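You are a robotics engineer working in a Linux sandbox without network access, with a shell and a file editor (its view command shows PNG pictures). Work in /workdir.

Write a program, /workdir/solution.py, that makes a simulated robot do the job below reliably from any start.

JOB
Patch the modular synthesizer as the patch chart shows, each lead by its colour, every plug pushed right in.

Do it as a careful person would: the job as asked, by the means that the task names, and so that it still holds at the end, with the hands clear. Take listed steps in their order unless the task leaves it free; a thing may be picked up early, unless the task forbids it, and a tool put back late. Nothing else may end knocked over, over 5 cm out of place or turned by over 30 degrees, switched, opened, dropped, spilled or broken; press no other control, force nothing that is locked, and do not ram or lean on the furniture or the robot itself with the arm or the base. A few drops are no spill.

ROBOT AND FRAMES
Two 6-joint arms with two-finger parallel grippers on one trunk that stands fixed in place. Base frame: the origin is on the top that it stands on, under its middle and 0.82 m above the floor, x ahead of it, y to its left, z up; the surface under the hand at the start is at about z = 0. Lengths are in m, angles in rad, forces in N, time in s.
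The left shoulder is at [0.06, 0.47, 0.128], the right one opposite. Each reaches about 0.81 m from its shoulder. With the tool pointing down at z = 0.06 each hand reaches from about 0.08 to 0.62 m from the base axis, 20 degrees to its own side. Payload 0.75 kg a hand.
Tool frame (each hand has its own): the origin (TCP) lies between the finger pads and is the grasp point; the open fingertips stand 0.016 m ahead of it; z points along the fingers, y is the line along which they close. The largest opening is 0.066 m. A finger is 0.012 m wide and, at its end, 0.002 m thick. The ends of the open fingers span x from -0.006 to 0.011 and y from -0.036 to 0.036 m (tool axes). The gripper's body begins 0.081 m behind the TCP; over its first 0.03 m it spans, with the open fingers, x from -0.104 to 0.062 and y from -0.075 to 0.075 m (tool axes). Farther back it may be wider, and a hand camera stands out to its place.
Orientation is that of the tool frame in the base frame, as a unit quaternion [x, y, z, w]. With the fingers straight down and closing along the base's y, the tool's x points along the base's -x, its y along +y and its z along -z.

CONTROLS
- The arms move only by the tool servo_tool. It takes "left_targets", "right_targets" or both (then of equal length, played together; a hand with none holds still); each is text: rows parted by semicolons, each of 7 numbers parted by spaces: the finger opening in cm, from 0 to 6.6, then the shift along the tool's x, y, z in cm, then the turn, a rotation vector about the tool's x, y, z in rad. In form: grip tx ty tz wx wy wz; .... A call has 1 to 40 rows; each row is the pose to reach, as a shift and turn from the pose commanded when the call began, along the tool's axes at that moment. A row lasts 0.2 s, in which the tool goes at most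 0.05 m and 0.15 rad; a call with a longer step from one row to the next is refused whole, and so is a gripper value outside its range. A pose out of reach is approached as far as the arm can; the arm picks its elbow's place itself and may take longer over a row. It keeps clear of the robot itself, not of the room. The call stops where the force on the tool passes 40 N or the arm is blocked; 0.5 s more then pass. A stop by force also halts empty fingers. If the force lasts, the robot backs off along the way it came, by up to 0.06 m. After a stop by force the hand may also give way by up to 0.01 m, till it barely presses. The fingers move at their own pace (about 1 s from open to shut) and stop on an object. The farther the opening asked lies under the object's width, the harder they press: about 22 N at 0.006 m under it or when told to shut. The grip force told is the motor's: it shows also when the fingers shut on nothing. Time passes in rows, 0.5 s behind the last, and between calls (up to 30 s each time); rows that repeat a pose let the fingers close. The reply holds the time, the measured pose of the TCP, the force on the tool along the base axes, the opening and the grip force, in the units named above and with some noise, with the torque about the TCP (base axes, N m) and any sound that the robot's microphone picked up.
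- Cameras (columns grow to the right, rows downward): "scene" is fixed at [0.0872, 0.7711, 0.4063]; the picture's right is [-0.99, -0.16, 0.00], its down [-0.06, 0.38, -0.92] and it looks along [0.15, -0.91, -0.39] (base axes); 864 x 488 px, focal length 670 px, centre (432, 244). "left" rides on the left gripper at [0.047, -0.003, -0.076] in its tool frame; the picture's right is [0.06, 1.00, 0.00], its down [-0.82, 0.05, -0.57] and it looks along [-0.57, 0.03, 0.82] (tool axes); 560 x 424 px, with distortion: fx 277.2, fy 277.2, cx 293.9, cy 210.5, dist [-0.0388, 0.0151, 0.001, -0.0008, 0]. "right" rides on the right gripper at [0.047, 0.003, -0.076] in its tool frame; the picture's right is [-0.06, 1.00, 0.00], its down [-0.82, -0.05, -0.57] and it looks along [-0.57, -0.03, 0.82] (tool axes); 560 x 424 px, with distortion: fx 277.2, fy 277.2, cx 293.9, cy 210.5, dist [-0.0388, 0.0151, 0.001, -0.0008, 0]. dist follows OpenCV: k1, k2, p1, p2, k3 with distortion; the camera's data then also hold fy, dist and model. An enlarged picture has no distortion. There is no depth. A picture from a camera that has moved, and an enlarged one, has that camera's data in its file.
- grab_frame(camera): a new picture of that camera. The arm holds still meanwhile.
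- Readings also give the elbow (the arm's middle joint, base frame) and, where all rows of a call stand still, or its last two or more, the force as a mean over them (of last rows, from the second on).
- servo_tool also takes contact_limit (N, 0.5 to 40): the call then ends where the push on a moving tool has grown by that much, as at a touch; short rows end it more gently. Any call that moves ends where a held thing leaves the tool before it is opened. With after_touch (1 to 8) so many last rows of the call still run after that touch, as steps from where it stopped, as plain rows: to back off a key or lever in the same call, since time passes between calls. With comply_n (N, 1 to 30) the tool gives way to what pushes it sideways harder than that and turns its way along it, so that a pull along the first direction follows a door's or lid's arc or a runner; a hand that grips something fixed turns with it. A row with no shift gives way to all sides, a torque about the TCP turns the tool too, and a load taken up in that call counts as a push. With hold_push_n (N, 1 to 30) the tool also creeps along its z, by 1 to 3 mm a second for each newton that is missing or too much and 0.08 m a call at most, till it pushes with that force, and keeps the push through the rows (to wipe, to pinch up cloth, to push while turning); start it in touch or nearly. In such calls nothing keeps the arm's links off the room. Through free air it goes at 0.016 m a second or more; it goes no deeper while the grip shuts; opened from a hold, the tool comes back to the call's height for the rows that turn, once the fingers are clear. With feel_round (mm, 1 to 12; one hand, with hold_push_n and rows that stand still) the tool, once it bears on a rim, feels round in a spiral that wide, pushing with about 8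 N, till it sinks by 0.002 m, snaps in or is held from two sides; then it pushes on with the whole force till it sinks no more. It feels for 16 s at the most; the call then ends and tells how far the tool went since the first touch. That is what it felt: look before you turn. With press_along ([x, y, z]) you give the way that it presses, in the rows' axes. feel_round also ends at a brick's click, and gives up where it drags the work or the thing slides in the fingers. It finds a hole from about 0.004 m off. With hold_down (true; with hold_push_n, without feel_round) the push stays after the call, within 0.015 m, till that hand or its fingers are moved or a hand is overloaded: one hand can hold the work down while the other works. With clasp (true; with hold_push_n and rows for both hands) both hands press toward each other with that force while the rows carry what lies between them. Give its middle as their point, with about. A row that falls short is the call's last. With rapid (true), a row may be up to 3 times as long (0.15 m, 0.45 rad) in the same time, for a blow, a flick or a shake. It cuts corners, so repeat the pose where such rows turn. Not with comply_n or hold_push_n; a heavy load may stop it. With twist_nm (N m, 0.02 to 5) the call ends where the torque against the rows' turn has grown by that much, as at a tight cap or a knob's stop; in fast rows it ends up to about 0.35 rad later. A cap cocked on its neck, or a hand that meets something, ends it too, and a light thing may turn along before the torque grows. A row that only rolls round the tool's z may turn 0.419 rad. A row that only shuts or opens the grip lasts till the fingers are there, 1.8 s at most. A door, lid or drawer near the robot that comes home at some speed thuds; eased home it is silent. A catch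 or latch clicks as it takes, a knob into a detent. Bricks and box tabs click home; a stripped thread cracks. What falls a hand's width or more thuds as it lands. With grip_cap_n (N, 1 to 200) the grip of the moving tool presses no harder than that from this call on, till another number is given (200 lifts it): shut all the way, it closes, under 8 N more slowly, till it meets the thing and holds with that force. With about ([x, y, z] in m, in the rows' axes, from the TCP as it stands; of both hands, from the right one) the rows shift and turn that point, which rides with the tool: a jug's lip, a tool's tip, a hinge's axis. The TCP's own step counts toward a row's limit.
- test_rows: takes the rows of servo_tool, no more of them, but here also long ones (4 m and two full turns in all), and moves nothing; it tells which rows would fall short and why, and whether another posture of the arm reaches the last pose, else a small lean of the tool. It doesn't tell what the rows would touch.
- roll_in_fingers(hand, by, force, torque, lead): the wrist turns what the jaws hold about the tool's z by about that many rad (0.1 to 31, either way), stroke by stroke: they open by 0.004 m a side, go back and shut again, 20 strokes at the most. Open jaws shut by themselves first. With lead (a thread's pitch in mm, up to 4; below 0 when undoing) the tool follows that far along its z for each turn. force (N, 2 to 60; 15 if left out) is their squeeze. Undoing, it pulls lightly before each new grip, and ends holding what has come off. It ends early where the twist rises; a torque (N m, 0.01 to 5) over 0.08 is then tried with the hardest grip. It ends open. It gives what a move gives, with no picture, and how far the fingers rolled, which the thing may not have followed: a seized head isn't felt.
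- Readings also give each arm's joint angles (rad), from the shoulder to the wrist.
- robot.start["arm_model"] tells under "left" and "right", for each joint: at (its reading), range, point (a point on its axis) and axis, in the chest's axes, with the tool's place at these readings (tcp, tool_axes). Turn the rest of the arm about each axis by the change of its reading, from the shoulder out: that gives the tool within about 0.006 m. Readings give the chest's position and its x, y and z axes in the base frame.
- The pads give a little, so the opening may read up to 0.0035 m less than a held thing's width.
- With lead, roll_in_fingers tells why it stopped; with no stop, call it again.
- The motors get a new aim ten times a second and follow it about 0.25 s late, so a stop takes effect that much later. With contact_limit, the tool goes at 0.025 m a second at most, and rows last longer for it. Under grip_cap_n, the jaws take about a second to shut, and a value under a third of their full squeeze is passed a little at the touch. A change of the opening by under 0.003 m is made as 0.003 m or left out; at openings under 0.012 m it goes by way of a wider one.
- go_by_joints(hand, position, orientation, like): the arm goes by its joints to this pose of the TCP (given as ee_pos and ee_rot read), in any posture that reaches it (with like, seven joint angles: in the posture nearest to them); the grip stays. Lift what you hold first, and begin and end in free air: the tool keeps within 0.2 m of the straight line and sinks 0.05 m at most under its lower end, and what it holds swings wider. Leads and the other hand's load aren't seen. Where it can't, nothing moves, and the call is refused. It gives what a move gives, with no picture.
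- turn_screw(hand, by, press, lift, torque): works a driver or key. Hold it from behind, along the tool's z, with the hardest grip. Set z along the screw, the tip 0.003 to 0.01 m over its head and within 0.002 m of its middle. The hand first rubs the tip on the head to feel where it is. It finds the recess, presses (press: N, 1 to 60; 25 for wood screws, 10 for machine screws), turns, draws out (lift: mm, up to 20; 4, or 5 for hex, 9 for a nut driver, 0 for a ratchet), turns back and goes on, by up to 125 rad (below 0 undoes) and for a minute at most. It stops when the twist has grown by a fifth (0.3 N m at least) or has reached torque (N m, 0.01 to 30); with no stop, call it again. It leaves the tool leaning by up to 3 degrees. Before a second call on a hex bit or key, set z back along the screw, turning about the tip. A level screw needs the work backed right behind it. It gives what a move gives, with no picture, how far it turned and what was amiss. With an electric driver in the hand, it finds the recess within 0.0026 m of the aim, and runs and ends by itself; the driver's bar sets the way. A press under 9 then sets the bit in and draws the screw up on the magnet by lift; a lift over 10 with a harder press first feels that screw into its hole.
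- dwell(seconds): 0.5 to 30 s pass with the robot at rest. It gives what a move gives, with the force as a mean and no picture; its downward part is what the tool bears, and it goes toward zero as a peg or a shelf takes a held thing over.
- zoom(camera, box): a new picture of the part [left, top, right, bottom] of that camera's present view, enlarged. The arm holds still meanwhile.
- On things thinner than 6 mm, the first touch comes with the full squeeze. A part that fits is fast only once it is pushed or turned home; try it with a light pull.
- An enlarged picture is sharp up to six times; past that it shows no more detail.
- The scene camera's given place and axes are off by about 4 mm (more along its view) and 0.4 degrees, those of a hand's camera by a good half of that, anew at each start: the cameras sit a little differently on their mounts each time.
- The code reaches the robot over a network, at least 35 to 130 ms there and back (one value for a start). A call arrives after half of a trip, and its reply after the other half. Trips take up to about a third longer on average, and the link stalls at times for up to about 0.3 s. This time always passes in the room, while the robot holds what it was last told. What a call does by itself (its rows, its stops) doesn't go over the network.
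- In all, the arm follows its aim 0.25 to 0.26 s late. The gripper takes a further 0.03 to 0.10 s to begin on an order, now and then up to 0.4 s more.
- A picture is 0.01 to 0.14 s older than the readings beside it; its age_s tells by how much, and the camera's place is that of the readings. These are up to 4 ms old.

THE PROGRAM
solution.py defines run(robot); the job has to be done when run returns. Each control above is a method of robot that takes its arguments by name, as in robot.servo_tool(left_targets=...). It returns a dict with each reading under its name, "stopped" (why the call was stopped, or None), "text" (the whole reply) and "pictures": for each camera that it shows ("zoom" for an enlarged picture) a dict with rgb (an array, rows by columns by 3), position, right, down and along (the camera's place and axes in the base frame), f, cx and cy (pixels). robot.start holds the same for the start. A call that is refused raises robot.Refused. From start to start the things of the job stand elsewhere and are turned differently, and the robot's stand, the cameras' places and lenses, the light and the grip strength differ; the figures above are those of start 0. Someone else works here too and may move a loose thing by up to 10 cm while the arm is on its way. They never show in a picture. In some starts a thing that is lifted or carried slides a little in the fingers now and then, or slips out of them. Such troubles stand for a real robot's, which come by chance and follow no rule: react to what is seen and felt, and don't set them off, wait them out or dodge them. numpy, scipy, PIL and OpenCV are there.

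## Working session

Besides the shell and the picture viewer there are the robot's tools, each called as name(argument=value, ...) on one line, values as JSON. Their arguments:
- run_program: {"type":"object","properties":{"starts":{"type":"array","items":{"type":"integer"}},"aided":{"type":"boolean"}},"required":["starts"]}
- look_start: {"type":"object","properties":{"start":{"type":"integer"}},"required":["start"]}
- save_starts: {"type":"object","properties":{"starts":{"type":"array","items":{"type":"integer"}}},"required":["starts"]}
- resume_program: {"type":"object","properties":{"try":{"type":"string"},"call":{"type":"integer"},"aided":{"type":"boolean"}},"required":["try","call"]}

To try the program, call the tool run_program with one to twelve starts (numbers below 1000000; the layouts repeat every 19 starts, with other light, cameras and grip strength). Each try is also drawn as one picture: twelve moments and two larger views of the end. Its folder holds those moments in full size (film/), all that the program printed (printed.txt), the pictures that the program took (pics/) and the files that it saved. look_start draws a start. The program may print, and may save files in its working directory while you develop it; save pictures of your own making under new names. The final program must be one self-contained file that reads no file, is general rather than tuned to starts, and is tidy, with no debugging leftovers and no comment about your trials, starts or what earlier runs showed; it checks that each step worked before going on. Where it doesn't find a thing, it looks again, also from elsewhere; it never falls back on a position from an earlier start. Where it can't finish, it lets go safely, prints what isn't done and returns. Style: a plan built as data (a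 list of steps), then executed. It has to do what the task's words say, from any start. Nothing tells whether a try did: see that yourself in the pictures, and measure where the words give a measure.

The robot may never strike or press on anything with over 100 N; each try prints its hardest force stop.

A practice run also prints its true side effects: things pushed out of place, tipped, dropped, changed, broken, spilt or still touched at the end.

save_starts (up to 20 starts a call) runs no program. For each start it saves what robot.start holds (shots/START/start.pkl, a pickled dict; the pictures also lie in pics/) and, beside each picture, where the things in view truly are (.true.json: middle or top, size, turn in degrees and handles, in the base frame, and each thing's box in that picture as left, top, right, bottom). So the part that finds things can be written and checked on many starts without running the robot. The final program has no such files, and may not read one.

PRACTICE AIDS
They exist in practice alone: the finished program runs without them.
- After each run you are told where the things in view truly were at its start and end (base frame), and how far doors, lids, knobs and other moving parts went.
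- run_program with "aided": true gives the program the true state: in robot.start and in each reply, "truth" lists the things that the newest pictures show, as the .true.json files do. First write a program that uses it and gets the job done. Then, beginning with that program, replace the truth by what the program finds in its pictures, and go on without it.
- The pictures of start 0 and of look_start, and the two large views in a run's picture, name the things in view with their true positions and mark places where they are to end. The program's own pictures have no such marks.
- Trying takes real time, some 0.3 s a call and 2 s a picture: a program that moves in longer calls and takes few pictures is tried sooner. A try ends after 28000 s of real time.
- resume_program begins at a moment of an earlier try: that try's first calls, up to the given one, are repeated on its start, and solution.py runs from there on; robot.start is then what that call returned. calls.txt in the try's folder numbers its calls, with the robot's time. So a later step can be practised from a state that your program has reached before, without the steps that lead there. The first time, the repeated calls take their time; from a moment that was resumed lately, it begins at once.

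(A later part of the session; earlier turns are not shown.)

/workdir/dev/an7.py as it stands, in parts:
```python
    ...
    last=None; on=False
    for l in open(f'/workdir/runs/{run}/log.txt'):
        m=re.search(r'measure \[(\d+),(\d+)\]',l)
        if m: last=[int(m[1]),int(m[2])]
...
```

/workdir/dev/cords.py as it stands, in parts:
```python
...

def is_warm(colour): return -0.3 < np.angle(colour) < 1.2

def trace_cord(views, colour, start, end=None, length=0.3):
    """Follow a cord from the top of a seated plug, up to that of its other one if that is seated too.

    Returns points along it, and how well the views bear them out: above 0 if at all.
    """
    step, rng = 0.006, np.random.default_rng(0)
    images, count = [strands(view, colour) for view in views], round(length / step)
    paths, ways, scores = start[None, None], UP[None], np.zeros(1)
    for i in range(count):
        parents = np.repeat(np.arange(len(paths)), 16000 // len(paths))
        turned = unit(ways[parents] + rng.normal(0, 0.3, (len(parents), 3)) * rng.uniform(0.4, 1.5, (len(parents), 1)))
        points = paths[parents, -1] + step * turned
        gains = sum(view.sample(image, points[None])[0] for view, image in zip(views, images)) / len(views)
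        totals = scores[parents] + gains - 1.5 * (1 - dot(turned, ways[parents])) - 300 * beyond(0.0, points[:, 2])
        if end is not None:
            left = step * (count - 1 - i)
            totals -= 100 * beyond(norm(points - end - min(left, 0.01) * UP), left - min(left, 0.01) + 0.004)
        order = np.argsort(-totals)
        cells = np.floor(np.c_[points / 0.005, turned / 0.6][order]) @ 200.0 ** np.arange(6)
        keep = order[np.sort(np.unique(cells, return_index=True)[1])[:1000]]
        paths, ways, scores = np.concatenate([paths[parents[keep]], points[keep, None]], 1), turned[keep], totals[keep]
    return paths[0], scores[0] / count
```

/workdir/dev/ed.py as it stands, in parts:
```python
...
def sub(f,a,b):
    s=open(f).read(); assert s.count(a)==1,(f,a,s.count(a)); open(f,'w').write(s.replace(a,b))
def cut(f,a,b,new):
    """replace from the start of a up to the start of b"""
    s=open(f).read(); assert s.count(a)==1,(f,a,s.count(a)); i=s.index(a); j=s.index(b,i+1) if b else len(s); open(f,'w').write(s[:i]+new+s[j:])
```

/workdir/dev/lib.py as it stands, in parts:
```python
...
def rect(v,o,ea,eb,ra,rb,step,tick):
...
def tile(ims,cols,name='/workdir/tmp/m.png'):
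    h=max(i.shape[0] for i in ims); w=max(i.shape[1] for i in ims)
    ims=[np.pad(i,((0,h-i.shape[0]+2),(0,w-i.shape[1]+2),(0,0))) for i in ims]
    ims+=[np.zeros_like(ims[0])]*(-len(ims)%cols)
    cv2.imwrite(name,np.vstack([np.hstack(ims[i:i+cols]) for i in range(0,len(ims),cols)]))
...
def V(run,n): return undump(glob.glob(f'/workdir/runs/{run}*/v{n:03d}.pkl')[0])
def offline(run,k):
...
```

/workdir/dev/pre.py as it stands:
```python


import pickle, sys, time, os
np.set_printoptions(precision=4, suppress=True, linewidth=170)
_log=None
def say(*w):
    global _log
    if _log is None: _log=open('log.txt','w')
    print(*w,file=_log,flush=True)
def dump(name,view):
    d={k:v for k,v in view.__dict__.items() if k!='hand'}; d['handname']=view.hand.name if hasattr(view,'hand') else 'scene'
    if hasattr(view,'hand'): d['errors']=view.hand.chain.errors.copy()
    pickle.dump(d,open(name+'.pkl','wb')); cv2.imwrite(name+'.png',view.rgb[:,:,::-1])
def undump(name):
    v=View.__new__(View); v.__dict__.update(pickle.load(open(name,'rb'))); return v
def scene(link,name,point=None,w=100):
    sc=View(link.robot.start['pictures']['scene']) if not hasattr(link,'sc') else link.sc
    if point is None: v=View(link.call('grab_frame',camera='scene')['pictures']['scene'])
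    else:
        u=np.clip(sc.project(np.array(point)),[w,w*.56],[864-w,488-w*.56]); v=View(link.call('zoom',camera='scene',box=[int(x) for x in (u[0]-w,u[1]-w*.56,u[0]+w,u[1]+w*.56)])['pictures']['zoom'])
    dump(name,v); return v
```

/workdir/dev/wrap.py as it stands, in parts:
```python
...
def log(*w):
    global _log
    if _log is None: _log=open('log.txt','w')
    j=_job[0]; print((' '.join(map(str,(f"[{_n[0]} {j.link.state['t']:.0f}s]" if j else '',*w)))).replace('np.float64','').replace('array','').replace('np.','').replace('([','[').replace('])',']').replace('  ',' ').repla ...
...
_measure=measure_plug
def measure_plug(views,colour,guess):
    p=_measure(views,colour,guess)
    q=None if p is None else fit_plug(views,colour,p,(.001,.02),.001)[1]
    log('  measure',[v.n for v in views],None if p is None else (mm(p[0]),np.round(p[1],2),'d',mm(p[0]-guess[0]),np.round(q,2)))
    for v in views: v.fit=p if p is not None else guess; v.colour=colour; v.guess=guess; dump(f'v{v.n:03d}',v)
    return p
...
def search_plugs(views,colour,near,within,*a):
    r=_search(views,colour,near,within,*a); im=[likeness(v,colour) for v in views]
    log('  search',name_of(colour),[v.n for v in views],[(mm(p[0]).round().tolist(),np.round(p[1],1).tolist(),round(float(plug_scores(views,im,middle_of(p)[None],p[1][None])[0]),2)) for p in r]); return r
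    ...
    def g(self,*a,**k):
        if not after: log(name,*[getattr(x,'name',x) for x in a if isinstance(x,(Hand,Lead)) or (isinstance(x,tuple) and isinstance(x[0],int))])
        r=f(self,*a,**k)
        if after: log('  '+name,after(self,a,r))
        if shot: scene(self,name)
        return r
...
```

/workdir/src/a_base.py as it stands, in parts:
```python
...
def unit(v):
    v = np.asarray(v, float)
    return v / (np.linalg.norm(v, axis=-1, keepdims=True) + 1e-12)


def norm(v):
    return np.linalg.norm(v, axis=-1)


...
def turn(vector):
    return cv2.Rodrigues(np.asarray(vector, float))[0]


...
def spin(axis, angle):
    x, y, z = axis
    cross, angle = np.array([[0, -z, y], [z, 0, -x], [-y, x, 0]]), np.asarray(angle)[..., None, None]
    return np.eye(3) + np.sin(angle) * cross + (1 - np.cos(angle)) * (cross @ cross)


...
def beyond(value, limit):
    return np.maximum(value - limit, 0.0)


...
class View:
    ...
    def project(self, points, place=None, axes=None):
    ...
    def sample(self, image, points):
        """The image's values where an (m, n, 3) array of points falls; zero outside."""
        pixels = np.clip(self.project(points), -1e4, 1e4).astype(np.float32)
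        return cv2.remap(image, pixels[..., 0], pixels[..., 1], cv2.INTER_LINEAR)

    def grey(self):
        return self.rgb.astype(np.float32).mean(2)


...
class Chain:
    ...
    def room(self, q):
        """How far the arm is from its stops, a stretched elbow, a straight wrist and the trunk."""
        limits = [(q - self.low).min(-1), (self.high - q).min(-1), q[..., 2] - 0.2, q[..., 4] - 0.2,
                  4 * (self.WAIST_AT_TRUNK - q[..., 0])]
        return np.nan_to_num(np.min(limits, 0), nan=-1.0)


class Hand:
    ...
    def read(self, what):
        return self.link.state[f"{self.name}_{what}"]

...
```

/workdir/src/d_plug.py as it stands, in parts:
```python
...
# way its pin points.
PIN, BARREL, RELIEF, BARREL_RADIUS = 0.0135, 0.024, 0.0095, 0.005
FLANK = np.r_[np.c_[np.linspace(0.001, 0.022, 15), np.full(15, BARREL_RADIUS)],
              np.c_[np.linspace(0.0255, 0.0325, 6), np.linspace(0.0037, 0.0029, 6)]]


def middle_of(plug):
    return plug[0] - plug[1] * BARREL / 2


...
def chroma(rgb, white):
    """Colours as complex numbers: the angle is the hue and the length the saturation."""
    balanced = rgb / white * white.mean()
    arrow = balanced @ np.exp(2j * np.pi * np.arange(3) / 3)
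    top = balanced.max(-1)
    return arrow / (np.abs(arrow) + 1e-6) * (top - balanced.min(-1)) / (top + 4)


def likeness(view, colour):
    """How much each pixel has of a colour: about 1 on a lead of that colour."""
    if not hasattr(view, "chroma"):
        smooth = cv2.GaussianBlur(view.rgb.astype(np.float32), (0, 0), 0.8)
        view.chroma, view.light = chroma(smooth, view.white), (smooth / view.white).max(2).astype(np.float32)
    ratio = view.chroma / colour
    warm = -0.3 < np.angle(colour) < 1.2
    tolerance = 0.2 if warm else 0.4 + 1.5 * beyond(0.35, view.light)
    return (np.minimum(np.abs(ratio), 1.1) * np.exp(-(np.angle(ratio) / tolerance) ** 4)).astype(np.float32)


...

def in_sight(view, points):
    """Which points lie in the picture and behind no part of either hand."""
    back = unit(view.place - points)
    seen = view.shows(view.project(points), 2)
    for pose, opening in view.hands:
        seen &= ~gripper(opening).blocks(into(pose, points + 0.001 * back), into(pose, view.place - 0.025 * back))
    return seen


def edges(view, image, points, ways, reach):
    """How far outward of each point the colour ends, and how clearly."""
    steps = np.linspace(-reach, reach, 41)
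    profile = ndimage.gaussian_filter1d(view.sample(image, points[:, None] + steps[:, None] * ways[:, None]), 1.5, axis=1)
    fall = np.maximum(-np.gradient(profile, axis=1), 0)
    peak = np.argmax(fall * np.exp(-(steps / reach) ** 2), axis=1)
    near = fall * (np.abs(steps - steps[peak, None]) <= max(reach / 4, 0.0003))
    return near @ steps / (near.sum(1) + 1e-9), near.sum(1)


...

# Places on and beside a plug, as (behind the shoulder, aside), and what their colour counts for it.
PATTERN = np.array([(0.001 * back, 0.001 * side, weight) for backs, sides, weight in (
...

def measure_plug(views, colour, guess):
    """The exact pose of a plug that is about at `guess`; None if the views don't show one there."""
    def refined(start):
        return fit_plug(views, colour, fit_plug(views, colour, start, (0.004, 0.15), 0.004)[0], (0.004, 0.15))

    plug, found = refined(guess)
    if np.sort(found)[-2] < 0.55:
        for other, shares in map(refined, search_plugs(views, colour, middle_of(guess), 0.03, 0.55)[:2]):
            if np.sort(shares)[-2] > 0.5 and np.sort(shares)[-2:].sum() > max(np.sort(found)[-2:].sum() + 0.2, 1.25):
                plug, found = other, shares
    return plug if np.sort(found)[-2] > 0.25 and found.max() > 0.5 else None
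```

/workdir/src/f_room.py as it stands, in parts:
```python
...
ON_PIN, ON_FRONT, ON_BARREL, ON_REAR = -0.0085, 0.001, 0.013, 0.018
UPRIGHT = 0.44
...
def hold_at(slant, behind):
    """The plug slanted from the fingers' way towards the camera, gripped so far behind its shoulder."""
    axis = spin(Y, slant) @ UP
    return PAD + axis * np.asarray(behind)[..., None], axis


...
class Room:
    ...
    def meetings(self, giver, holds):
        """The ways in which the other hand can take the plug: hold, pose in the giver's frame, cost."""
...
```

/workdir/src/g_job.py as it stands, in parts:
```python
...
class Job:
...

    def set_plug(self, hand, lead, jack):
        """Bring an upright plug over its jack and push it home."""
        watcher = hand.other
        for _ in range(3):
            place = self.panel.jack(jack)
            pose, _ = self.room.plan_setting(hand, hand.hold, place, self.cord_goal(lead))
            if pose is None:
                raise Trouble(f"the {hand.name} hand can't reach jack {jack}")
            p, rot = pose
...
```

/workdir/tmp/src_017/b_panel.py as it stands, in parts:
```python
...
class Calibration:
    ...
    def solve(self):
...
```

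View /workdir/tmp/m.png

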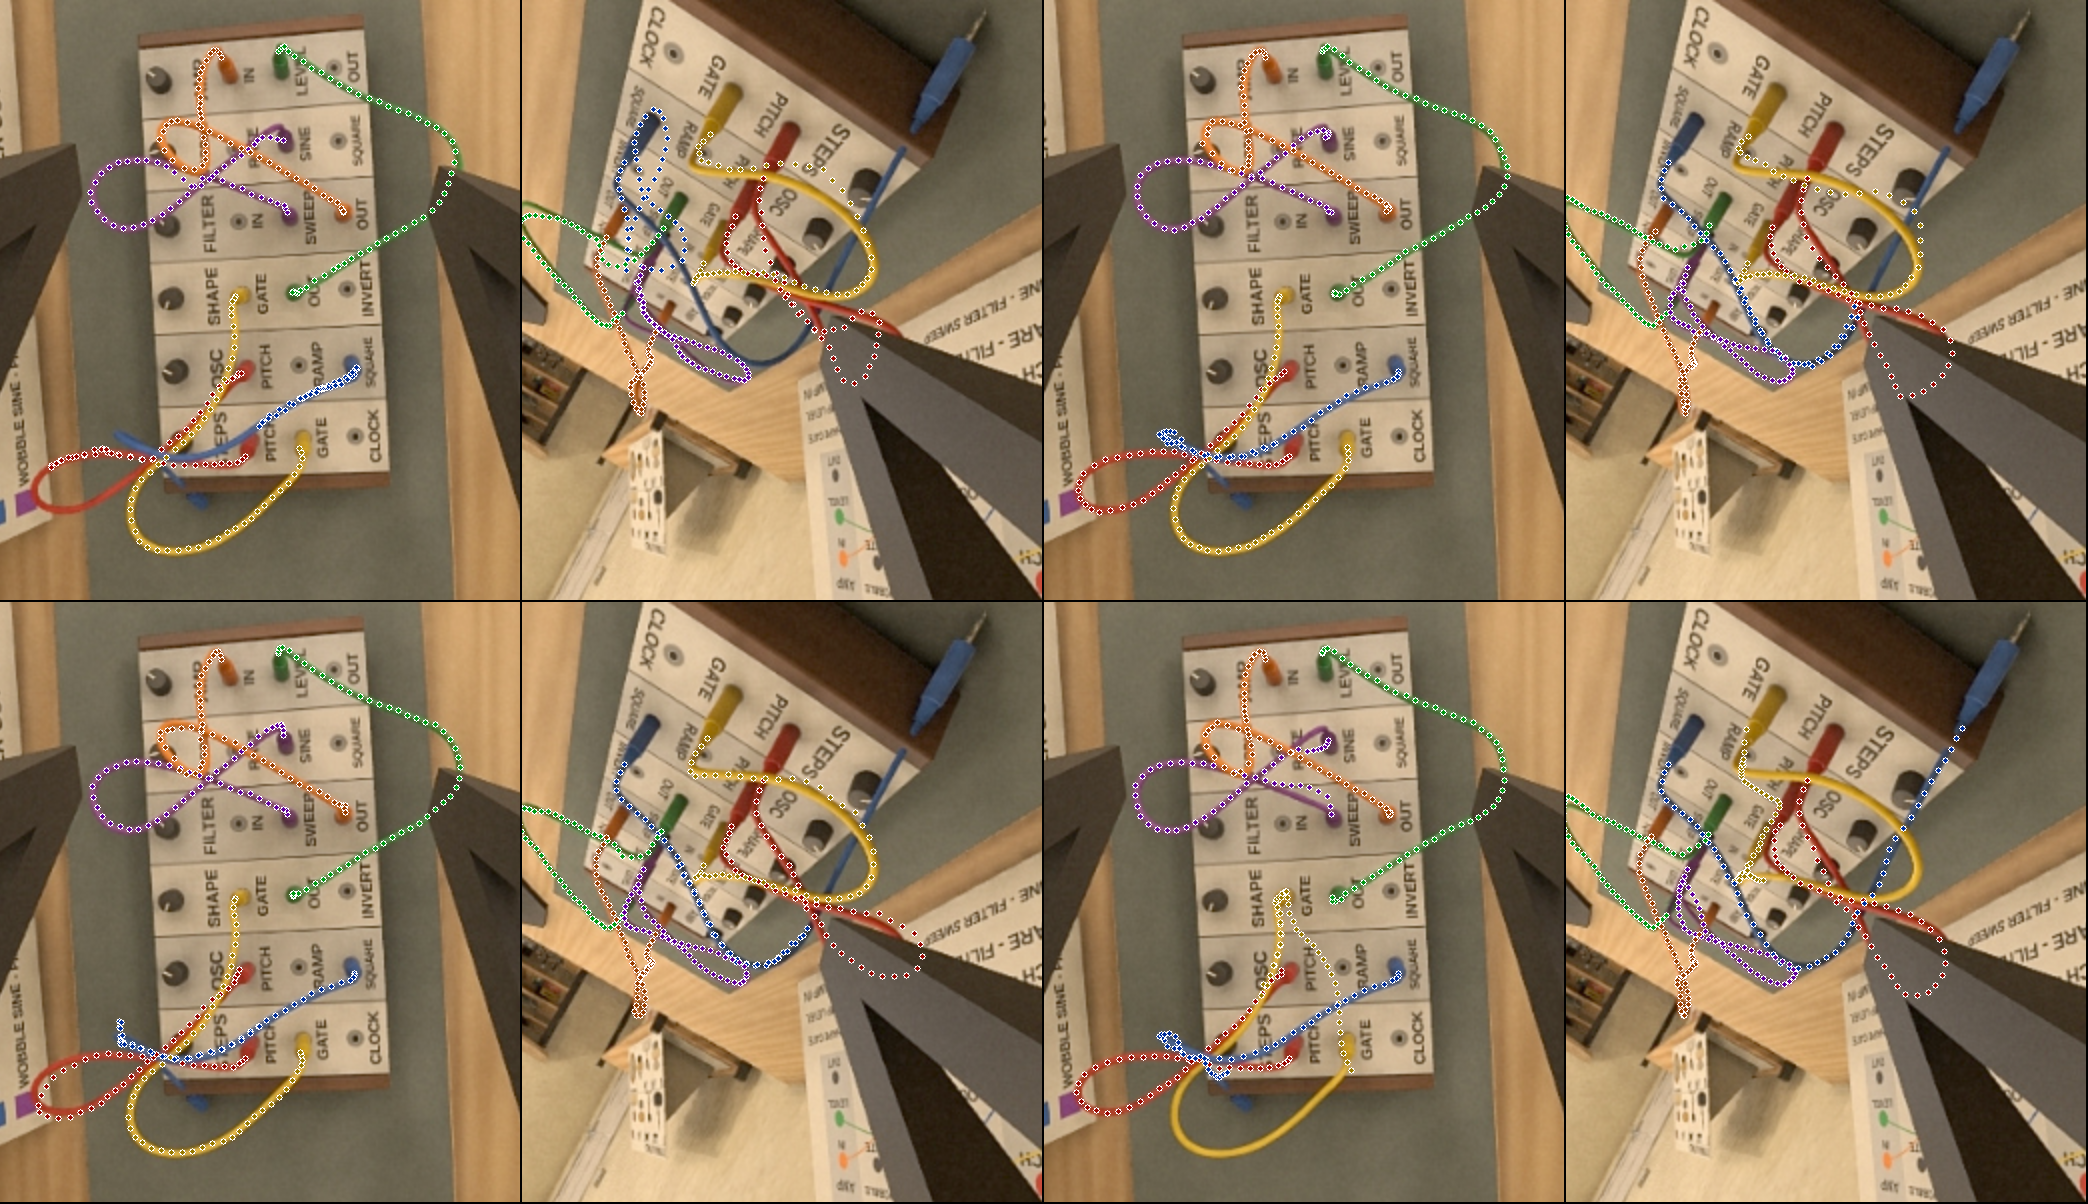

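```bash
cd /workdir; cat > dev/an10.py <<'EOF'
exec(open('/workdir/dev/lib.py').read())
ims=[]
for run in ('021_start2','021_start0','021_start5','021_start7'):
    c=0
    for n in range(20,150):
        v=V(run,n)
        if getattr(v,'fit',None) is None or v.focal[0]<600: continue
        s,a=v.fit
        if abs(unit(s-v.place)@a)<0.2 and norm(s-v.place)<0.15 and in_sight(v,s+a*np.array([[.003],[.008],[.013]])).all():
            side=unit(np.cross(a,s-v.place)); ims.append(rect(v,s,a,side,(-.002,.016),(-.004,.004),.00004,.002)); c+=1
            if c==3: break
tile(ims,4)
EOF
python3 dev/an10.py
```

```text
(no output)
```

View /workdir/tmp/m.png

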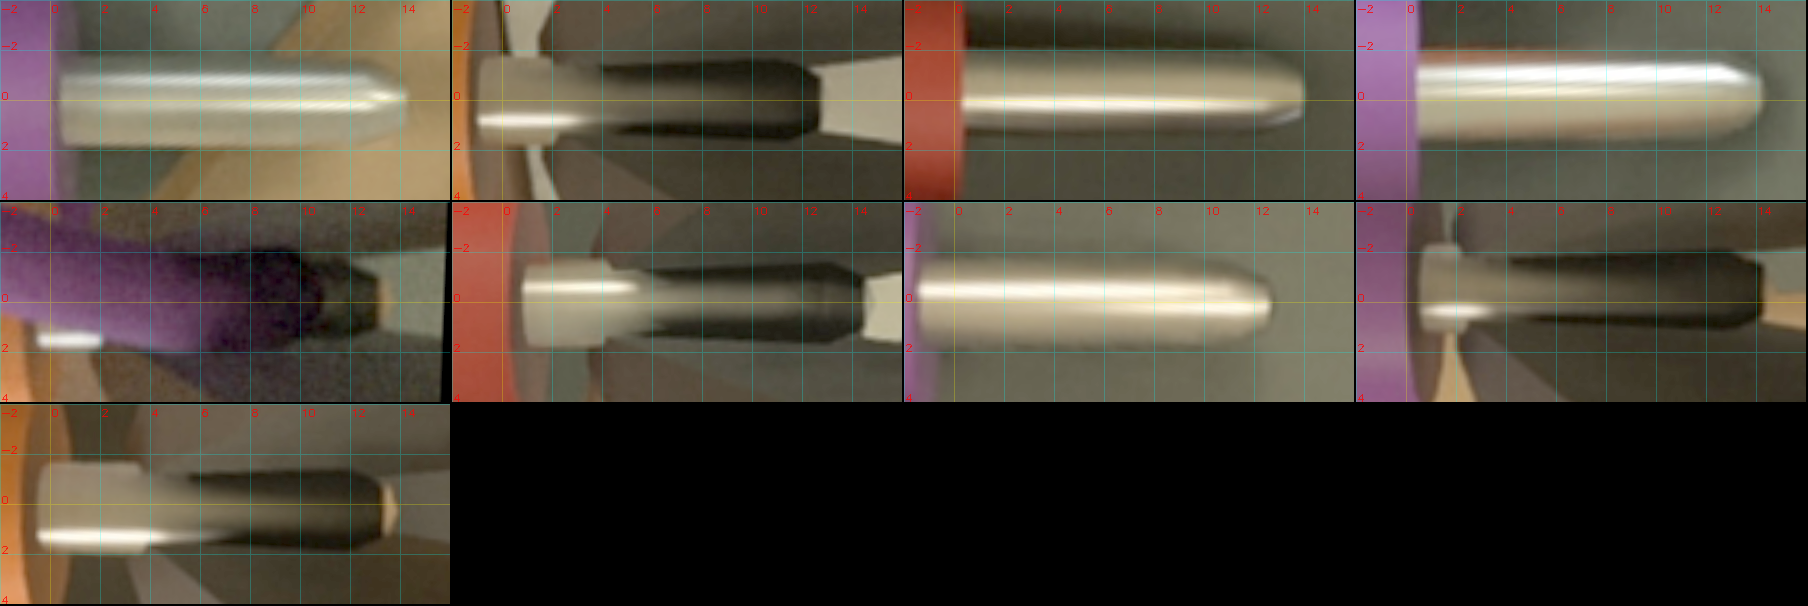

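```bash
cd /workdir; cp -r src src_021; cat > dev/p1.py <<'EOF'
exec(open('/workdir/dev/ed.py').read())
cut(D,'def likeness','def in_sight','''def is_warm(colour):
    """Whether a colour is among the reds and yellows, whose hues lie close together."""
    return -0.3 < np.angle(colour) < 1.2


def likeness(view, colour):
    """How much each pixel has of a colour: about 1 on a lead of that colour."""
    if not hasattr(view, "chroma"):
        smooth = cv2.GaussianBlur(view.rgb.astype(np.float32), (0, 0), 0.8)
        view.chroma, view.light = chroma(smooth, view.white), (smooth / view.white).max(2).astype(np.float32)
    ratio = view.chroma / colour
    tolerance = 0.2 if is_warm(colour) else 0.4 + 1.5 * beyond(0.35, view.light)
    return (np.minimum(np.abs(ratio), 1.1) * np.exp(-(np.angle(ratio) / tolerance) ** 4)).astype(np.float32)


def outline(plug, eye, flanks=FLANK, rims=RIMS):
    """Points on the outline of a plug as seen from `eye`, and the outward ways."""
    shoulder, axis = plug
    sight = unit(shoulder - eye)
    side, ahead, slant = unit(np.cross(axis, sight)), unit(axis - (axis @ sight) * sight), axis @ sight
    bulge = np.cross(side, axis) * np.sign(np.cross(side, axis) @ ahead + 1e-9)
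    points = [shoulder - flanks[:, :1] * axis + sign * flanks[:, 1:] * side for sign in (1, -1)]
    ways = [np.tile(sign * side, (len(flanks), 1)) for sign in (1, -1)]
    for back, radius, sines, sign in rims:
        sin = np.r_[sines, np.negative(sines)][:, None]
        cos = sign * np.sqrt(1 - sin ** 2)
        points.append(shoulder - back * axis + radius * (sin * side + cos * bulge))
        ways.append(sin * abs(slant) * side + cos * ahead)
    points, ways = np.vstack(points), np.vstack(ways)
    rays = unit(points - eye)
    return points, unit(ways - np.sum(ways * rays, 1, keepdims=True) * rays)


def pin_outline(plug, eye):
    """The same for the pin, as far as the barrel doesn't hide it."""
    slant = min(plug[1] @ unit(plug[0] - eye), 0.87)
    first = 0.001 + BARREL_RADIUS * max(slant, 0.0) / np.sqrt(1 - slant ** 2)
    flanks = np.c_[-np.linspace(first, PIN - 0.002, 9), np.full(9, PIN_RADIUS)]
    return outline(plug, eye, flanks, [(-PIN, 0.0008, (0.1, 0.3, 0.5), 1)])


''')
sub(D,'''PIN, BARREL, RELIEF, BARREL_RADIUS = 0.0135, 0.024, 0.0095, 0.005
''','''PIN, BARREL, RELIEF, PIN_RADIUS, BARREL_RADIUS = 0.0137, 0.024, 0.0095, 0.00175, 0.005
''')
sub(D,'''np.linspace(0.0037, 0.0029, 6)]]
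''','''np.linspace(0.0037, 0.0029, 6)]]
RIMS = [(0.0, BARREL_RADIUS, (0.1, 0.3, 0.45, 0.55, 0.65, 0.75, 0.85), 1),
        (BARREL, 0.0047, (0.9,), -1), (BARREL + RELIEF, 0.0028, (0.8,), -1)]
''')
cut(D,'def edges','# Places on and beside','''def edges(view, image, points, ways, reach, either=False):
    """How far outward of each point the image falls off (or changes `either` way), and how clearly."""
    if len(points) == 0:
        return np.zeros(0), np.zeros(0)
    steps = np.linspace(-reach, reach, 41)
    profile = ndimage.gaussian_filter1d(view.sample(image, points[:, None] + steps[:, None] * ways[:, None]), 1.5, axis=1)
    slope = np.gradient(profile, axis=1)
    fall = np.abs(slope) if either else np.maximum(-slope, 0)
    peak = np.argmax((np.sqrt(fall) if either else fall) * np.exp(-(steps / reach) ** 2), axis=1)
    near = np.abs(steps - steps[peak, None]) <= max(reach / 4, 0.0003)
    return (fall * near) @ steps / (np.sum(fall * near, 1) + 1e-9), np.abs(np.sum(slope * near, 1))


def fit_plug(views, colour, guess, doubt=(0.004, 0.15), reach=0.003, pin=False):
    """Fit a plug's outline to the views, starting from a guess that is off by about `doubt`.

    Returns the pose as the first view places it and, for each view, the shares of the outline in
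    sight that were found: of the coloured part and, if asked for, of the pin.  The other cameras
    may be a little out of place.
    """
    parts = [(i, outline, likeness(view, colour)) for i, view in enumerate(views)]
    if pin:
        parts += [(i, pin_outline, 4 * np.log(cv2.GaussianBlur(view.grey(), (0, 0), 1.0) + 10)) for i, view in enumerate(views)]
    size, plug, slack = 6 + 4 * len(views), guess, np.zeros((len(views), 4))
    spread = np.r_[np.repeat(doubt, 3), [1e-5, 1e-5, 1e-5, 0.0002], np.tile([0.0004, 0.0004, 0.0004, 0.0002], len(views) - 1)]
    for reach in (reach, reach, 0.6 * reach, 0.0012, 0.0008, 0.0008):
        centre, rows, found, owner = middle_of(plug), [], [], []
        for k, (i, shape, image) in enumerate(parts):
            points, ways = shape(plug, views[i].place)
            seen = in_sight(views[i], points)
            points, ways = points[seen], ways[seen]
            rows.append(np.zeros((len(points), size)))
            rows[-1][:, :6] = np.c_[ways, np.cross(points - centre, ways)]
            rows[-1][:, 6 + 4 * i:10 + 4 * i] = np.c_[ways, np.full(len(ways), shape is outline)]
            miss, clarity = edges(views[i], image, points + slack[i, :3], ways, reach, shape is pin_outline)
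            found.append([miss + ways @ slack[i, :3], clarity])
            owner += [k] * len(points)
        rows, (misses, clarity), owner = np.vstack(rows), np.hstack(found), np.array(owner)
        back = np.r_[middle_of(guess) - centre, np.cross(plug[1], guess[1]), np.zeros(size - 6)]
        weight = clear = (clarity > 0.2) * 1.0
        for scale in (reach / 2, reach / 4, reach / 6):
            info = rows.T @ (rows * weight[:, None]) / scale ** 2 + np.diag(spread ** -2.0)
            x = np.linalg.solve(info, rows.T @ (misses * weight) / scale ** 2 + back / spread ** 2)
            weight = clear / (1 + ((rows @ x - misses) / scale) ** 2) ** 2
        axis, slack = turn(x[3:6]) @ plug[1], x[6:].reshape(-1, 4)
        plug = centre + x[:3] + axis * BARREL / 2, axis
    good = clear * (np.abs(rows @ x - misses) < 0.0003)
    shares = [good[owner == k].sum() / max(np.sum(owner == k), 20) for k in range(len(parts))]
    return plug, np.reshape(shares, (-1, len(views)))


''')
cut(D,'def measure_plug',None,'''def measure_plug(views, colour, guess):
    """The exact pose of a plug that is about at `guess`; None if the views don't show one there."""
    def refined(start):
        plug, shares = fit_plug(views, colour, fit_plug(views, colour, start, reach=0.004)[0])
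        return plug, np.sort(shares[0])[-2:]

    plug, found = refined(guess)
    if found[0] < 0.55:
        for other, shares in map(refined, search_plugs(views, colour, middle_of(guess), 0.03, 0.55)[:2]):
            if shares[0] > 0.5 and shares.sum() > max(found.sum() + 0.2, 1.25):
                plug, found = other, shares
    return plug if found[0] > 0.25 and found[1] > 0.5 else None


def measure_pin(views, colour, guess):
    """The exact pose of a held plug whose pin stands out against the panel, and whether it is sure.

    The first view is the holder's own, which leaves the plug's distance and slant in doubt.
    """
    sight, tip = unit(guess[0] - views[0].place), guess[0] + PIN * guess[1]
    side, fits = unit(np.cross(guess[1], sight)), []
    for depth, tilt in itertools.product((0.0, -0.002, 0.002), (0.0, -0.1, 0.1)):
        axis = spin(side, tilt) @ guess[1]
        fits.append(fit_plug(views, colour, (tip + depth * sight - PIN * axis, axis), (0.003, 0.1), 0.0015, pin=True))
    plug, (barrel, pin) = max(fits, key=lambda fit: fit[1].sum())
    return plug, barrel[0] > 0.6 and np.any((pin[1:] > 0.65) & (barrel[1:] > 0.45)), barrel, pin
''')
EOF
cat dev/ed.py; python3 dev/p1.py; cat > dev/an11.py <<'EOF'
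exec(open('/workdir/dev/lib.py').read())
import re,time
ims=[]; seen=0
for run in ('021_start2','021_start0','021_start5'):
    job=offline(run,1); last=None; c=0
    for l in open(f'/workdir/runs/{run}/log.txt'):
        m=re.search(r'measure \[(\d+),(\d+)\]',l)
        if m: last=[int(m[1]),int(m[2])]
        if 'plug_in' in l or 'set_plug' in l: c=0
        if ' enter (' in l:
            c+=1
            if c>1 and 'False' in l: continue
            vs=[V(run,n) for n in last]; t=time.time(); p,sure,b,q=measure_pin(vs,vs[0].colour,vs[0].fit); o=vs[0].fit
            d=(p[0]+PIN*p[1]-o[0]-PIN*o[1])*1e3
            print(run[-1],last,'T' if 'True' in l else 'f',d.round(1),sure,b.round(1),q.round(1))
            if 'False' in l or norm(d[:2])>1.2:
              for v,n in zip(vs,last):
                s,a=p; c0=v.project(s+a*0.006); z=0.028*v.focal[0]/norm(s-v.place)/230
                M=np.array([[z,0,c0[0]-115*z],[0,z,c0[1]-115*z]]); im=cv2.warpAffine(v.rgb[:,:,::-1],M,(230,230),flags=cv2.INTER_CUBIC|cv2.WARP_INVERSE_MAP)
                for pt in np.vstack([outline(p,v.place)[0],pin_outline(p,v.place)[0]]): cv2.circle(im,tuple((((v.project(pt)-c0)/z+115)*16).astype(int)),10,(0,255,0),-1,cv2.LINE_AA,4)
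                cv2.putText(im,f'{run[-1]} {n} {sure}',(2,12),0,.4,(255,255,255)); ims.append(im)
print(time.time()-t); tile(ims,8)
EOF
python3 dev/an11.py
```

```text
A,B,C,D,E_,F,G=['/workdir/src/'+n for n in ('a_base.py','b_panel.py','c_solids.py','d_plug.py','e_chart.py','f_room.py','g_job.py')]
W='/workdir/dev/wrap.py'
def sub(f,a,b):
    s=open(f).read(); assert s.count(a)==1,(f,a,s.count(a)); open(f,'w').write(s.replace(a,b))
def cut(f,a,b,new):
    """replace from the start of a up to the start of b"""
    s=open(f).read(); assert s.count(a)==1,(f,a,s.count(a)); i=s.index(a); j=s.index(b,i+1) if b else len(s); open(f,'w').write(s[:i]+new+s[j:])
2 [31, 32] T [ 0.4  0.6 -0.2] True [1. 1.] [1. 1.]
2 [44, 45] T [-0.2 -3.4  2.3] False [1.  0.7] [0.8 0.4]
2 [71, 72] T [-0.1  0.3  0.1] True [0.7 0.9] [0.8 0.8]
2 [84, 85] T [-0.2  0.2  0. ] True [0.6 0.9] [1. 1.]
2 [97, 98] T [ 0.1  0.2 -0. ] True [0.9 0.9] [1. 1.]
2 [110, 111] f [ 0.   0.9 -0.2] True [0.6 0.8] [1. 1.]
2 [114, 115] T [ 0.1  1.1 -0.3] True [0.7 0.7] [1. 1.]
2 [127, 128] T [-0.4 -0.2 -0. ] False [0.6 0.8] [0.9 0.5]
2 [140, 141] T [ 0.4 -0.4 -0.3] True [0.8 0.8] [1.  0.9]
2 [160, 161] T [-1.9 -0.5  0.6] False [0.9 0.2] [1.  0.7]
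2 [177, 178] T [0.3 0.3 0.1] True [1.  0.8] [1. 1.]
2 [194, 195] f [-0.5  1.1 -0.2] True [1.  0.9] [0.9 1. ]
2 [203, 204] f [ 0.1 -0.7 -0.3] True [0.7 0.8] [0.2 0.9]
2 [212, 213] T [ 0.2  0.6 -0.2] True [0.9 0.9] [1.  0.8]
2 [235, 236] f [-0.3  0.5 -0.1] True [0.9 0.5] [0.8 0.8]
2 [244, 245] f [-0.6  1.  -0.1] True [0.7 0.7] [0.6 0.9]
2 [253, 254] f [-0.5  0.9 -0.1] True [0.7 0.7] [0.8 1. ]
2 [274, 275] f [-0.5  0.   0.2] True [0.7 0.6] [0.8 0.9]
2 [283, 284] T [-0.2 -0.2  0. ] True [0.7 0.8] [1.  0.8]
0 [33, 34] T [0.2 0.3 0. ] False [0.8 0.8] [1.  0.4]
0 [59, 60] T [ 0.1  0.5 -0.3] True [0.8 0.7] [0.9 0.9]
0 [74, 75] T [-0.2  0.4 -0.4] True [0.7 1. ] [0.8 1. ]
0 [105, 106] T [0.1 0.1 0. ] True [0.6 0.8] [1.  0.9]
0 [118, 119] T [ 0.1  0.1 -0. ] True [0.8 0.9] [1.  0.8]
0 [136, 137] T [-0.3 -0.4 -0.3] True [0.8 0.8] [1.  0.8]
0 [151, 152] f [-3.2 -1.2 -0.4] True [0.7 0.6] [1. 1.]
0 [157, 158] T [-0.6 -0.3  0.1] False [0.6 0.7] [0.9 1. ]
0 [174, 175] f [ 0.8 -1.3 -0.2] False [0.7 0.5] [1.  0.5]
0 [176, 177] T [0.  0.1 0.1] False [0.6 0.7] [1.  0.5]
0 [191, 192] T [-0.1 -0.1 -0. ] True [0.8 0.8] [0.7 0.8]
0 [204, 205] T [ 0.3 -0.2 -0.1] True [0.9 1. ] [1. 1.]
0 [217, 218] f [0.2 0.4 0. ] True [0.7 0.8] [0.5 0.9]
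0 [226, 227] T [-0.1 -0.4  0.1] True [0.8 0.9] [0.9 1. ]
0 [244, 245] T [ 0.  -0.1  0.1] True [0.6 0.8] [0.4 0.8]
5 [32, 33] T [ 0.2  0.4 -0.1] False [1.  0.6] [1.  0.6]
5 [65, 66] f [-0.   0.6 -0.2] True [1.  0.9] [1.  0.9]
5 [67, 68] T [-0.2  1.3 -0.2] True [0.8 0.9] [1. 1.]
5 [82, 83] T [-0.5  0.9 -0.7] True [0.7 0.8] [0.9 0.9]
5 [97, 98] T [0.5 0.4 0. ] True [0.8 0.8] [1. 1.]
5 [132, 133] T [ 0.1  0.2 -0.2] True [0.8 0.9] [0.8 1. ]
5 [143, 144] T [0.1 0.2 0. ] True [0.9 1. ] [1.  0.9]
5 [156, 157] T [ 0.1 -0.5 -1.5] False [0.8 0.2] [1.  0.6]
5 [175, 176] T [ 0.3  0.4 -0.2] True [0.8 0.8] [1.  0.9]
5 [214, 215] f [ 1.   2.2 -0.9] True [0.9 0.5] [1.  0.8]
5 [223, 224] f [ 0.1  1.9 -0.7] False [0.9 0.4] [1.  0.7]
5 [232, 233] f [-0.1  0.9 -0.1] True [0.7 0.6] [1.  0.8]
5 [249, 250] f [ 0.3  0.5 -0.4] True [1.  0.5] [0.8 0.7]
5 [258, 259] f [ 0.5  1.6 -1.1] True [0.9 0.5] [1.  0.8]
5 [260, 261] T [ 0.2 -0.4  0.7] False [0.9 0.4] [0.7 0.8]
5 [287, 288] T [-0.2  0.4 -0.4] False [0.8 0.4] [1. 1.]
5 [300, 301] T [ 0.2  0.4 -0.2] True [0.9 0.8] [1.  0.8]
5 [317, 318] T [-0.5  0.4 -0.2] True [0.7 0.5] [0.8 0.7]
0.8614857196807861
```

View /workdir/tmp/m.png

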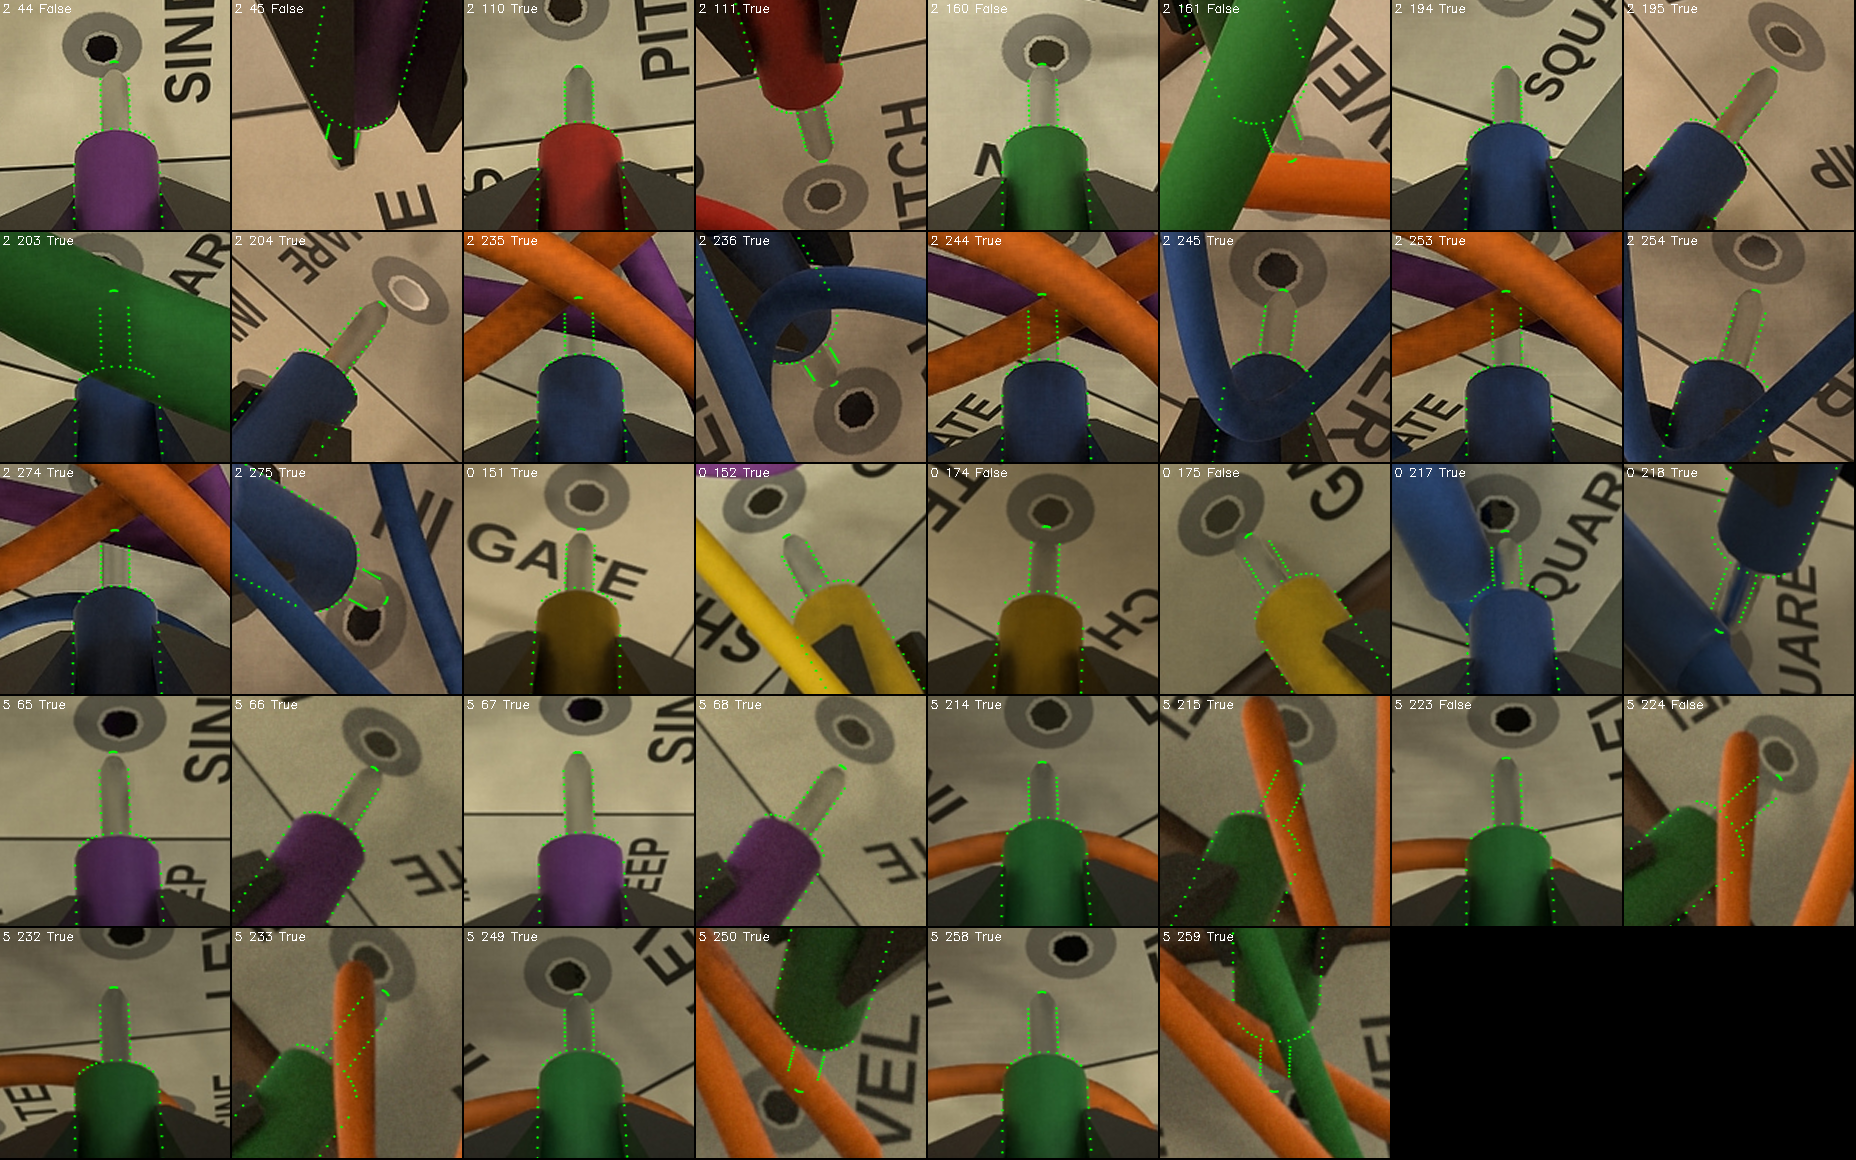

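```bash
cd /workdir; for s in 0 2 5 7; do grep -B7 -A9 -E 'not seen to be home' runs/021_start$s/log.txt | grep -E 'SAY|measure|push|press|fit_held' | cut -c1-135; echo; done | head -50; cat > dev/an12.py <<'EOF'
exec(open('/workdir/dev/lib.py').read())
job=offline('021_start2',11); g=job.hands[0]
for behind,targets in ((ON_PIN,[(UPRIGHT,ON_BARREL),(0.62,ON_BARREL),(np.pi/2,ON_BARREL),(-np.pi/2,ON_BARREL)]),(ON_BARREL,[(np.pi/2,ON_PIN),(-np.pi/2,ON_PIN),(-2.1,ON_PIN),(1.05,ON_PIN),(-1.05,ON_PIN)])):
  for sl in (-135,-120,-105,-90,-75,-60,-45,0,25,45,60,75,90,105):
    g.hold=hold_at(np.radians(sl),behind); g.opening=lambda b=behind:0.002 if b<0 else 0.009
    row=[]
    for t in targets:
        w=job.room.meetings(g,[(hold_at(*t),0.0)]); row.append(f"{len(w):2d}/{min([x[2] for x in w],default=9):.1f}")
    print(behind,sl,row)
EOF
python3 dev/an12.py
```

```text
[1377 2030s]  fit_held ('right','[ 9.6 0. 25.3][31. -1.]')
[1382 2037s]  push ((1.8),[5.1,2.8,20.8]
[1385 2038s]  measure [250,251] ([293.2,-62.,57. ],[ 0.02,-0.01,-1. ],'d',[ 0.6,-0.6,0.1],[0.63,0.78])
[1385 2038s]  fit_held ('right','[10.3 -0.1 24.7][32. -1.]')
[1391 2044s]  measure [252,253] ([292.6,-60.9,59.1],[-0.02,-0.,-1. ],'d',[-0.5,1.1,2.1],[0.75,0.62])
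[1391 2044s] SAY blue lead,jack (3,0): the blue plug is not seen to be home in jack (3,0); trying again
[1394 2047s] press_again blue (3,0)
[1400 2056s]  measure [254,255] ([292.2,-60.6,59. ],[ 0.02,-0.,-1. ],'d',[-0.3,0.4,3. ],[0.8,0.78])
[1410 2070s]  measure [256,257] ([293.1,-62.3,60.1],[ 0.03,-0.03,-1. ],'d',[ 1.4,-1.9,1.2],[0.61,0.83])
[1410 2070s]  fit_held ('right','[10.5 0.2 21.2][28. 0.]')
[1417 2079s]  push ((3.8),[9.4,-0.9,15.9]

[230 321s]  measure [48,49] ([269.2,-56.4,54.3],[ 0.,0.14,-0.99],'d',[ 0.2,3.8,-1.3],[0.65,0.38])
[230 321s]  fit_held ('right','[ 5.8 0.6 22.8][17. -1.]')
[236 326s]  measure [50,51] ([268.9,-61.5,60.6],[ 0.,0.01,-1. ],'d',[-0.3,-5.2,6.3],[0.92,0.93])
[236 326s] SAY purple lead,jack (4,1): the purple plug is not seen to be home in jack (4,1); trying again
[239 329s] press_again purple (4,1)
[245 338s]  measure [52,53] ([268.6,-61.5,60.1],[ 0.,-0.01,-1. ],'d',[-0.4,-0.4,4.1],[0.9,0.9])
[258 354s]  measure [54,55] ([268.9,-61.2,60. ],[ 0.01,-0.,-1. ],'d',[-1.4,-2.1,-1.5],[0.96,0.6 ])
[258 354s]  fit_held ('right','[11.6 0.8 23.6][25. -1.]')
[265 363s]  push ((3.1),[1.3,1.1,12.5]

[543 836s]  fit_held ('right','[ 9.5 0.3 24.3][36. 1.]')
[548 842s]  push ((4.0),[6.2,14.6,20.6]
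[551 843s]  measure [103,104] ([275.1,-69.6,58. ],[ 0.03,0.01,-1. ],'d',[-1.2,-0.7,0.7],[0.75,0.62])
[551 843s]  fit_held ('right','[10.1 0.4 22.9][35. 1.]')
[557 848s]  measure [105,106] ([276.1,-69.3,58.7],[-0.,0.01,-1. ],'d',[1.,0.3,0.8],[0.98,0.97])
[557 848s] SAY orange lead,jack (3,2): the orange plug is not seen to be home in jack (3,2); trying again
[560 852s] press_again orange (3,2)
[566 860s]  measure [107,108] ([275.9,-69.2,59.1],[ 0.,0.01,-1. ],'d',[ 0.3,-0.,3.1],[0.95,0.6 ])
[580 886s]  measure [109,110] ([275.9,-69.4,58.7],[-0.06,0.09,-0.99],'d',[ 0.2,0.3,-0.8],[0.71,0.76])
[580 886s]  fit_held ('left','[ 9.3 0.3 23.9][32. 1.]')
[587 895s]  push ((0.7),[7.9,-13.6,18.3]
[590 896s]  measure [111,112] ([275.7,-68.8,54.9],[-0.02,-0.,-1. ],'d',[-0.5,0.5,0.3],[0.66,0.81])
[590 896s]  fit_held ('left','[ 9.8 0.2 23.3][32. 0.]')
[596 901s]  measure [113,114] ([275.7,-69.3,55.3],[-0.,-0.01,-1. ],'d',[-0.1,-0.6,0.4],[0.97,0.97])
[596 901s] SAY orange lead,jack (3,2): the orange plug is not seen to be home in jack (3,2); trying again
[599 905s] press_again orange (3,2)
[607 919s]  measure [115,116] ([275.5,-68.8,55.6],[ 0.,-0.02,-1. ],'d',[-0.,0.4,-0.4],[0.97,0.8 ])
[621 946s]  measure [117,118] ([275.7,-69.1,54.8],[-0.02,0.04,-1. ],'d',[0.1,0.,0.1],[0.65,0.88])
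[621 946s]  fit_held ('left','[ 8.8 0.1 23.2][28. -0.]')
[624 950s]  push ((-0.9),[0.9,-3.4,4.5]


-0.0085 -135 ['24/0.0', '24/0.0', '19/0.0', '13/0.5']
-0.0085 -120 ['24/0.0', '24/0.0', '13/0.0', '11/0.4']
-0.0085 -105 ['24/0.0', '24/0.0', '11/0.0', ' 7/0.6']
-0.0085 -90 ['24/0.0', '21/0.0', ' 9/0.4', ' 7/0.4']
-0.0085 -75 ['17/0.0', '13/0.0', ' 5/1.4', ' 5/0.0']
-0.0085 -60 [' 5/0.7', ' 3/0.6', ' 3/1.7', ' 3/0.9']
-0.0085 -45 [' 0/9.0', ' 0/9.0', ' 0/9.0', ' 0/9.0']
-0.0085 0 [' 0/9.0', ' 0/9.0', ' 0/9.0', ' 0/9.0']
-0.0085 25 [' 0/9.0', ' 0/9.0', ' 0/9.0', ' 0/9.0']
-0.0085 45 [' 0/9.0', ' 0/9.0', ' 0/9.0', ' 0/9.0']
-0.0085 60 [' 0/9.0', ' 0/9.0', ' 0/9.0', ' 0/9.0']
-0.0085 75 [' 9/2.1', ' 7/2.2', ' 1/1.9', ' 1/3.0']
-0.0085 90 ['21/1.2', '17/1.2', ' 7/1.2', ' 5/2.2']
-0.0085 105 ['24/1.3', '24/1.3', ' 9/1.3', ' 7/1.9']
0.013 -135 [' 0/9.0', ' 0/9.0', ' 0/9.0', ' 0/9.0', ' 0/9.0']
0.013 -120 [' 0/9.0', ' 0/9.0', ' 0/9.0', ' 0/9.0', ' 0/9.0']
0.013 -105 [' 1/1.6', ' 1/1.8', ' 3/1.4', ' 0/9.0', ' 1/0.8']
0.013 -90 [' 5/1.2', ' 7/0.3', '11/0.4', ' 0/9.0', ' 3/0.9']
0.013 -75 [' 7/1.0', ' 9/0.0', '13/0.0', ' 0/9.0', ' 1/0.8']
0.013 -60 [' 9/0.3', '13/0.0', '21/0.0', ' 0/9.0', ' 3/0.7']
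0.013 -45 ['13/0.0', '13/0.0', '24/0.0', ' 0/9.0', ' 5/0.4']
0.013 0 ['24/0.0', '24/0.0', '24/0.0', ' 0/9.0', ' 2/0.9']
0.013 25 ['21/0.1', '24/0.0', '24/0.0', ' 0/9.0', ' 5/0.7']
0.013 45 ['13/0.5', '19/0.0', '24/0.0', ' 0/9.0', ' 3/0.4']
0.013 60 ['11/0.4', '13/0.0', '24/0.0', ' 0/9.0', ' 3/0.7']
0.013 75 [' 7/0.1', '11/0.0', '21/0.0', ' 0/9.0', ' 3/1.0']
0.013 90 [' 7/0.0', ' 9/0.4', '13/0.0', ' 0/9.0', ' 3/2.0']
0.013 105 [' 5/0.0', ' 5/0.7', '11/0.2', ' 0/9.0', ' 1/2.3']
```

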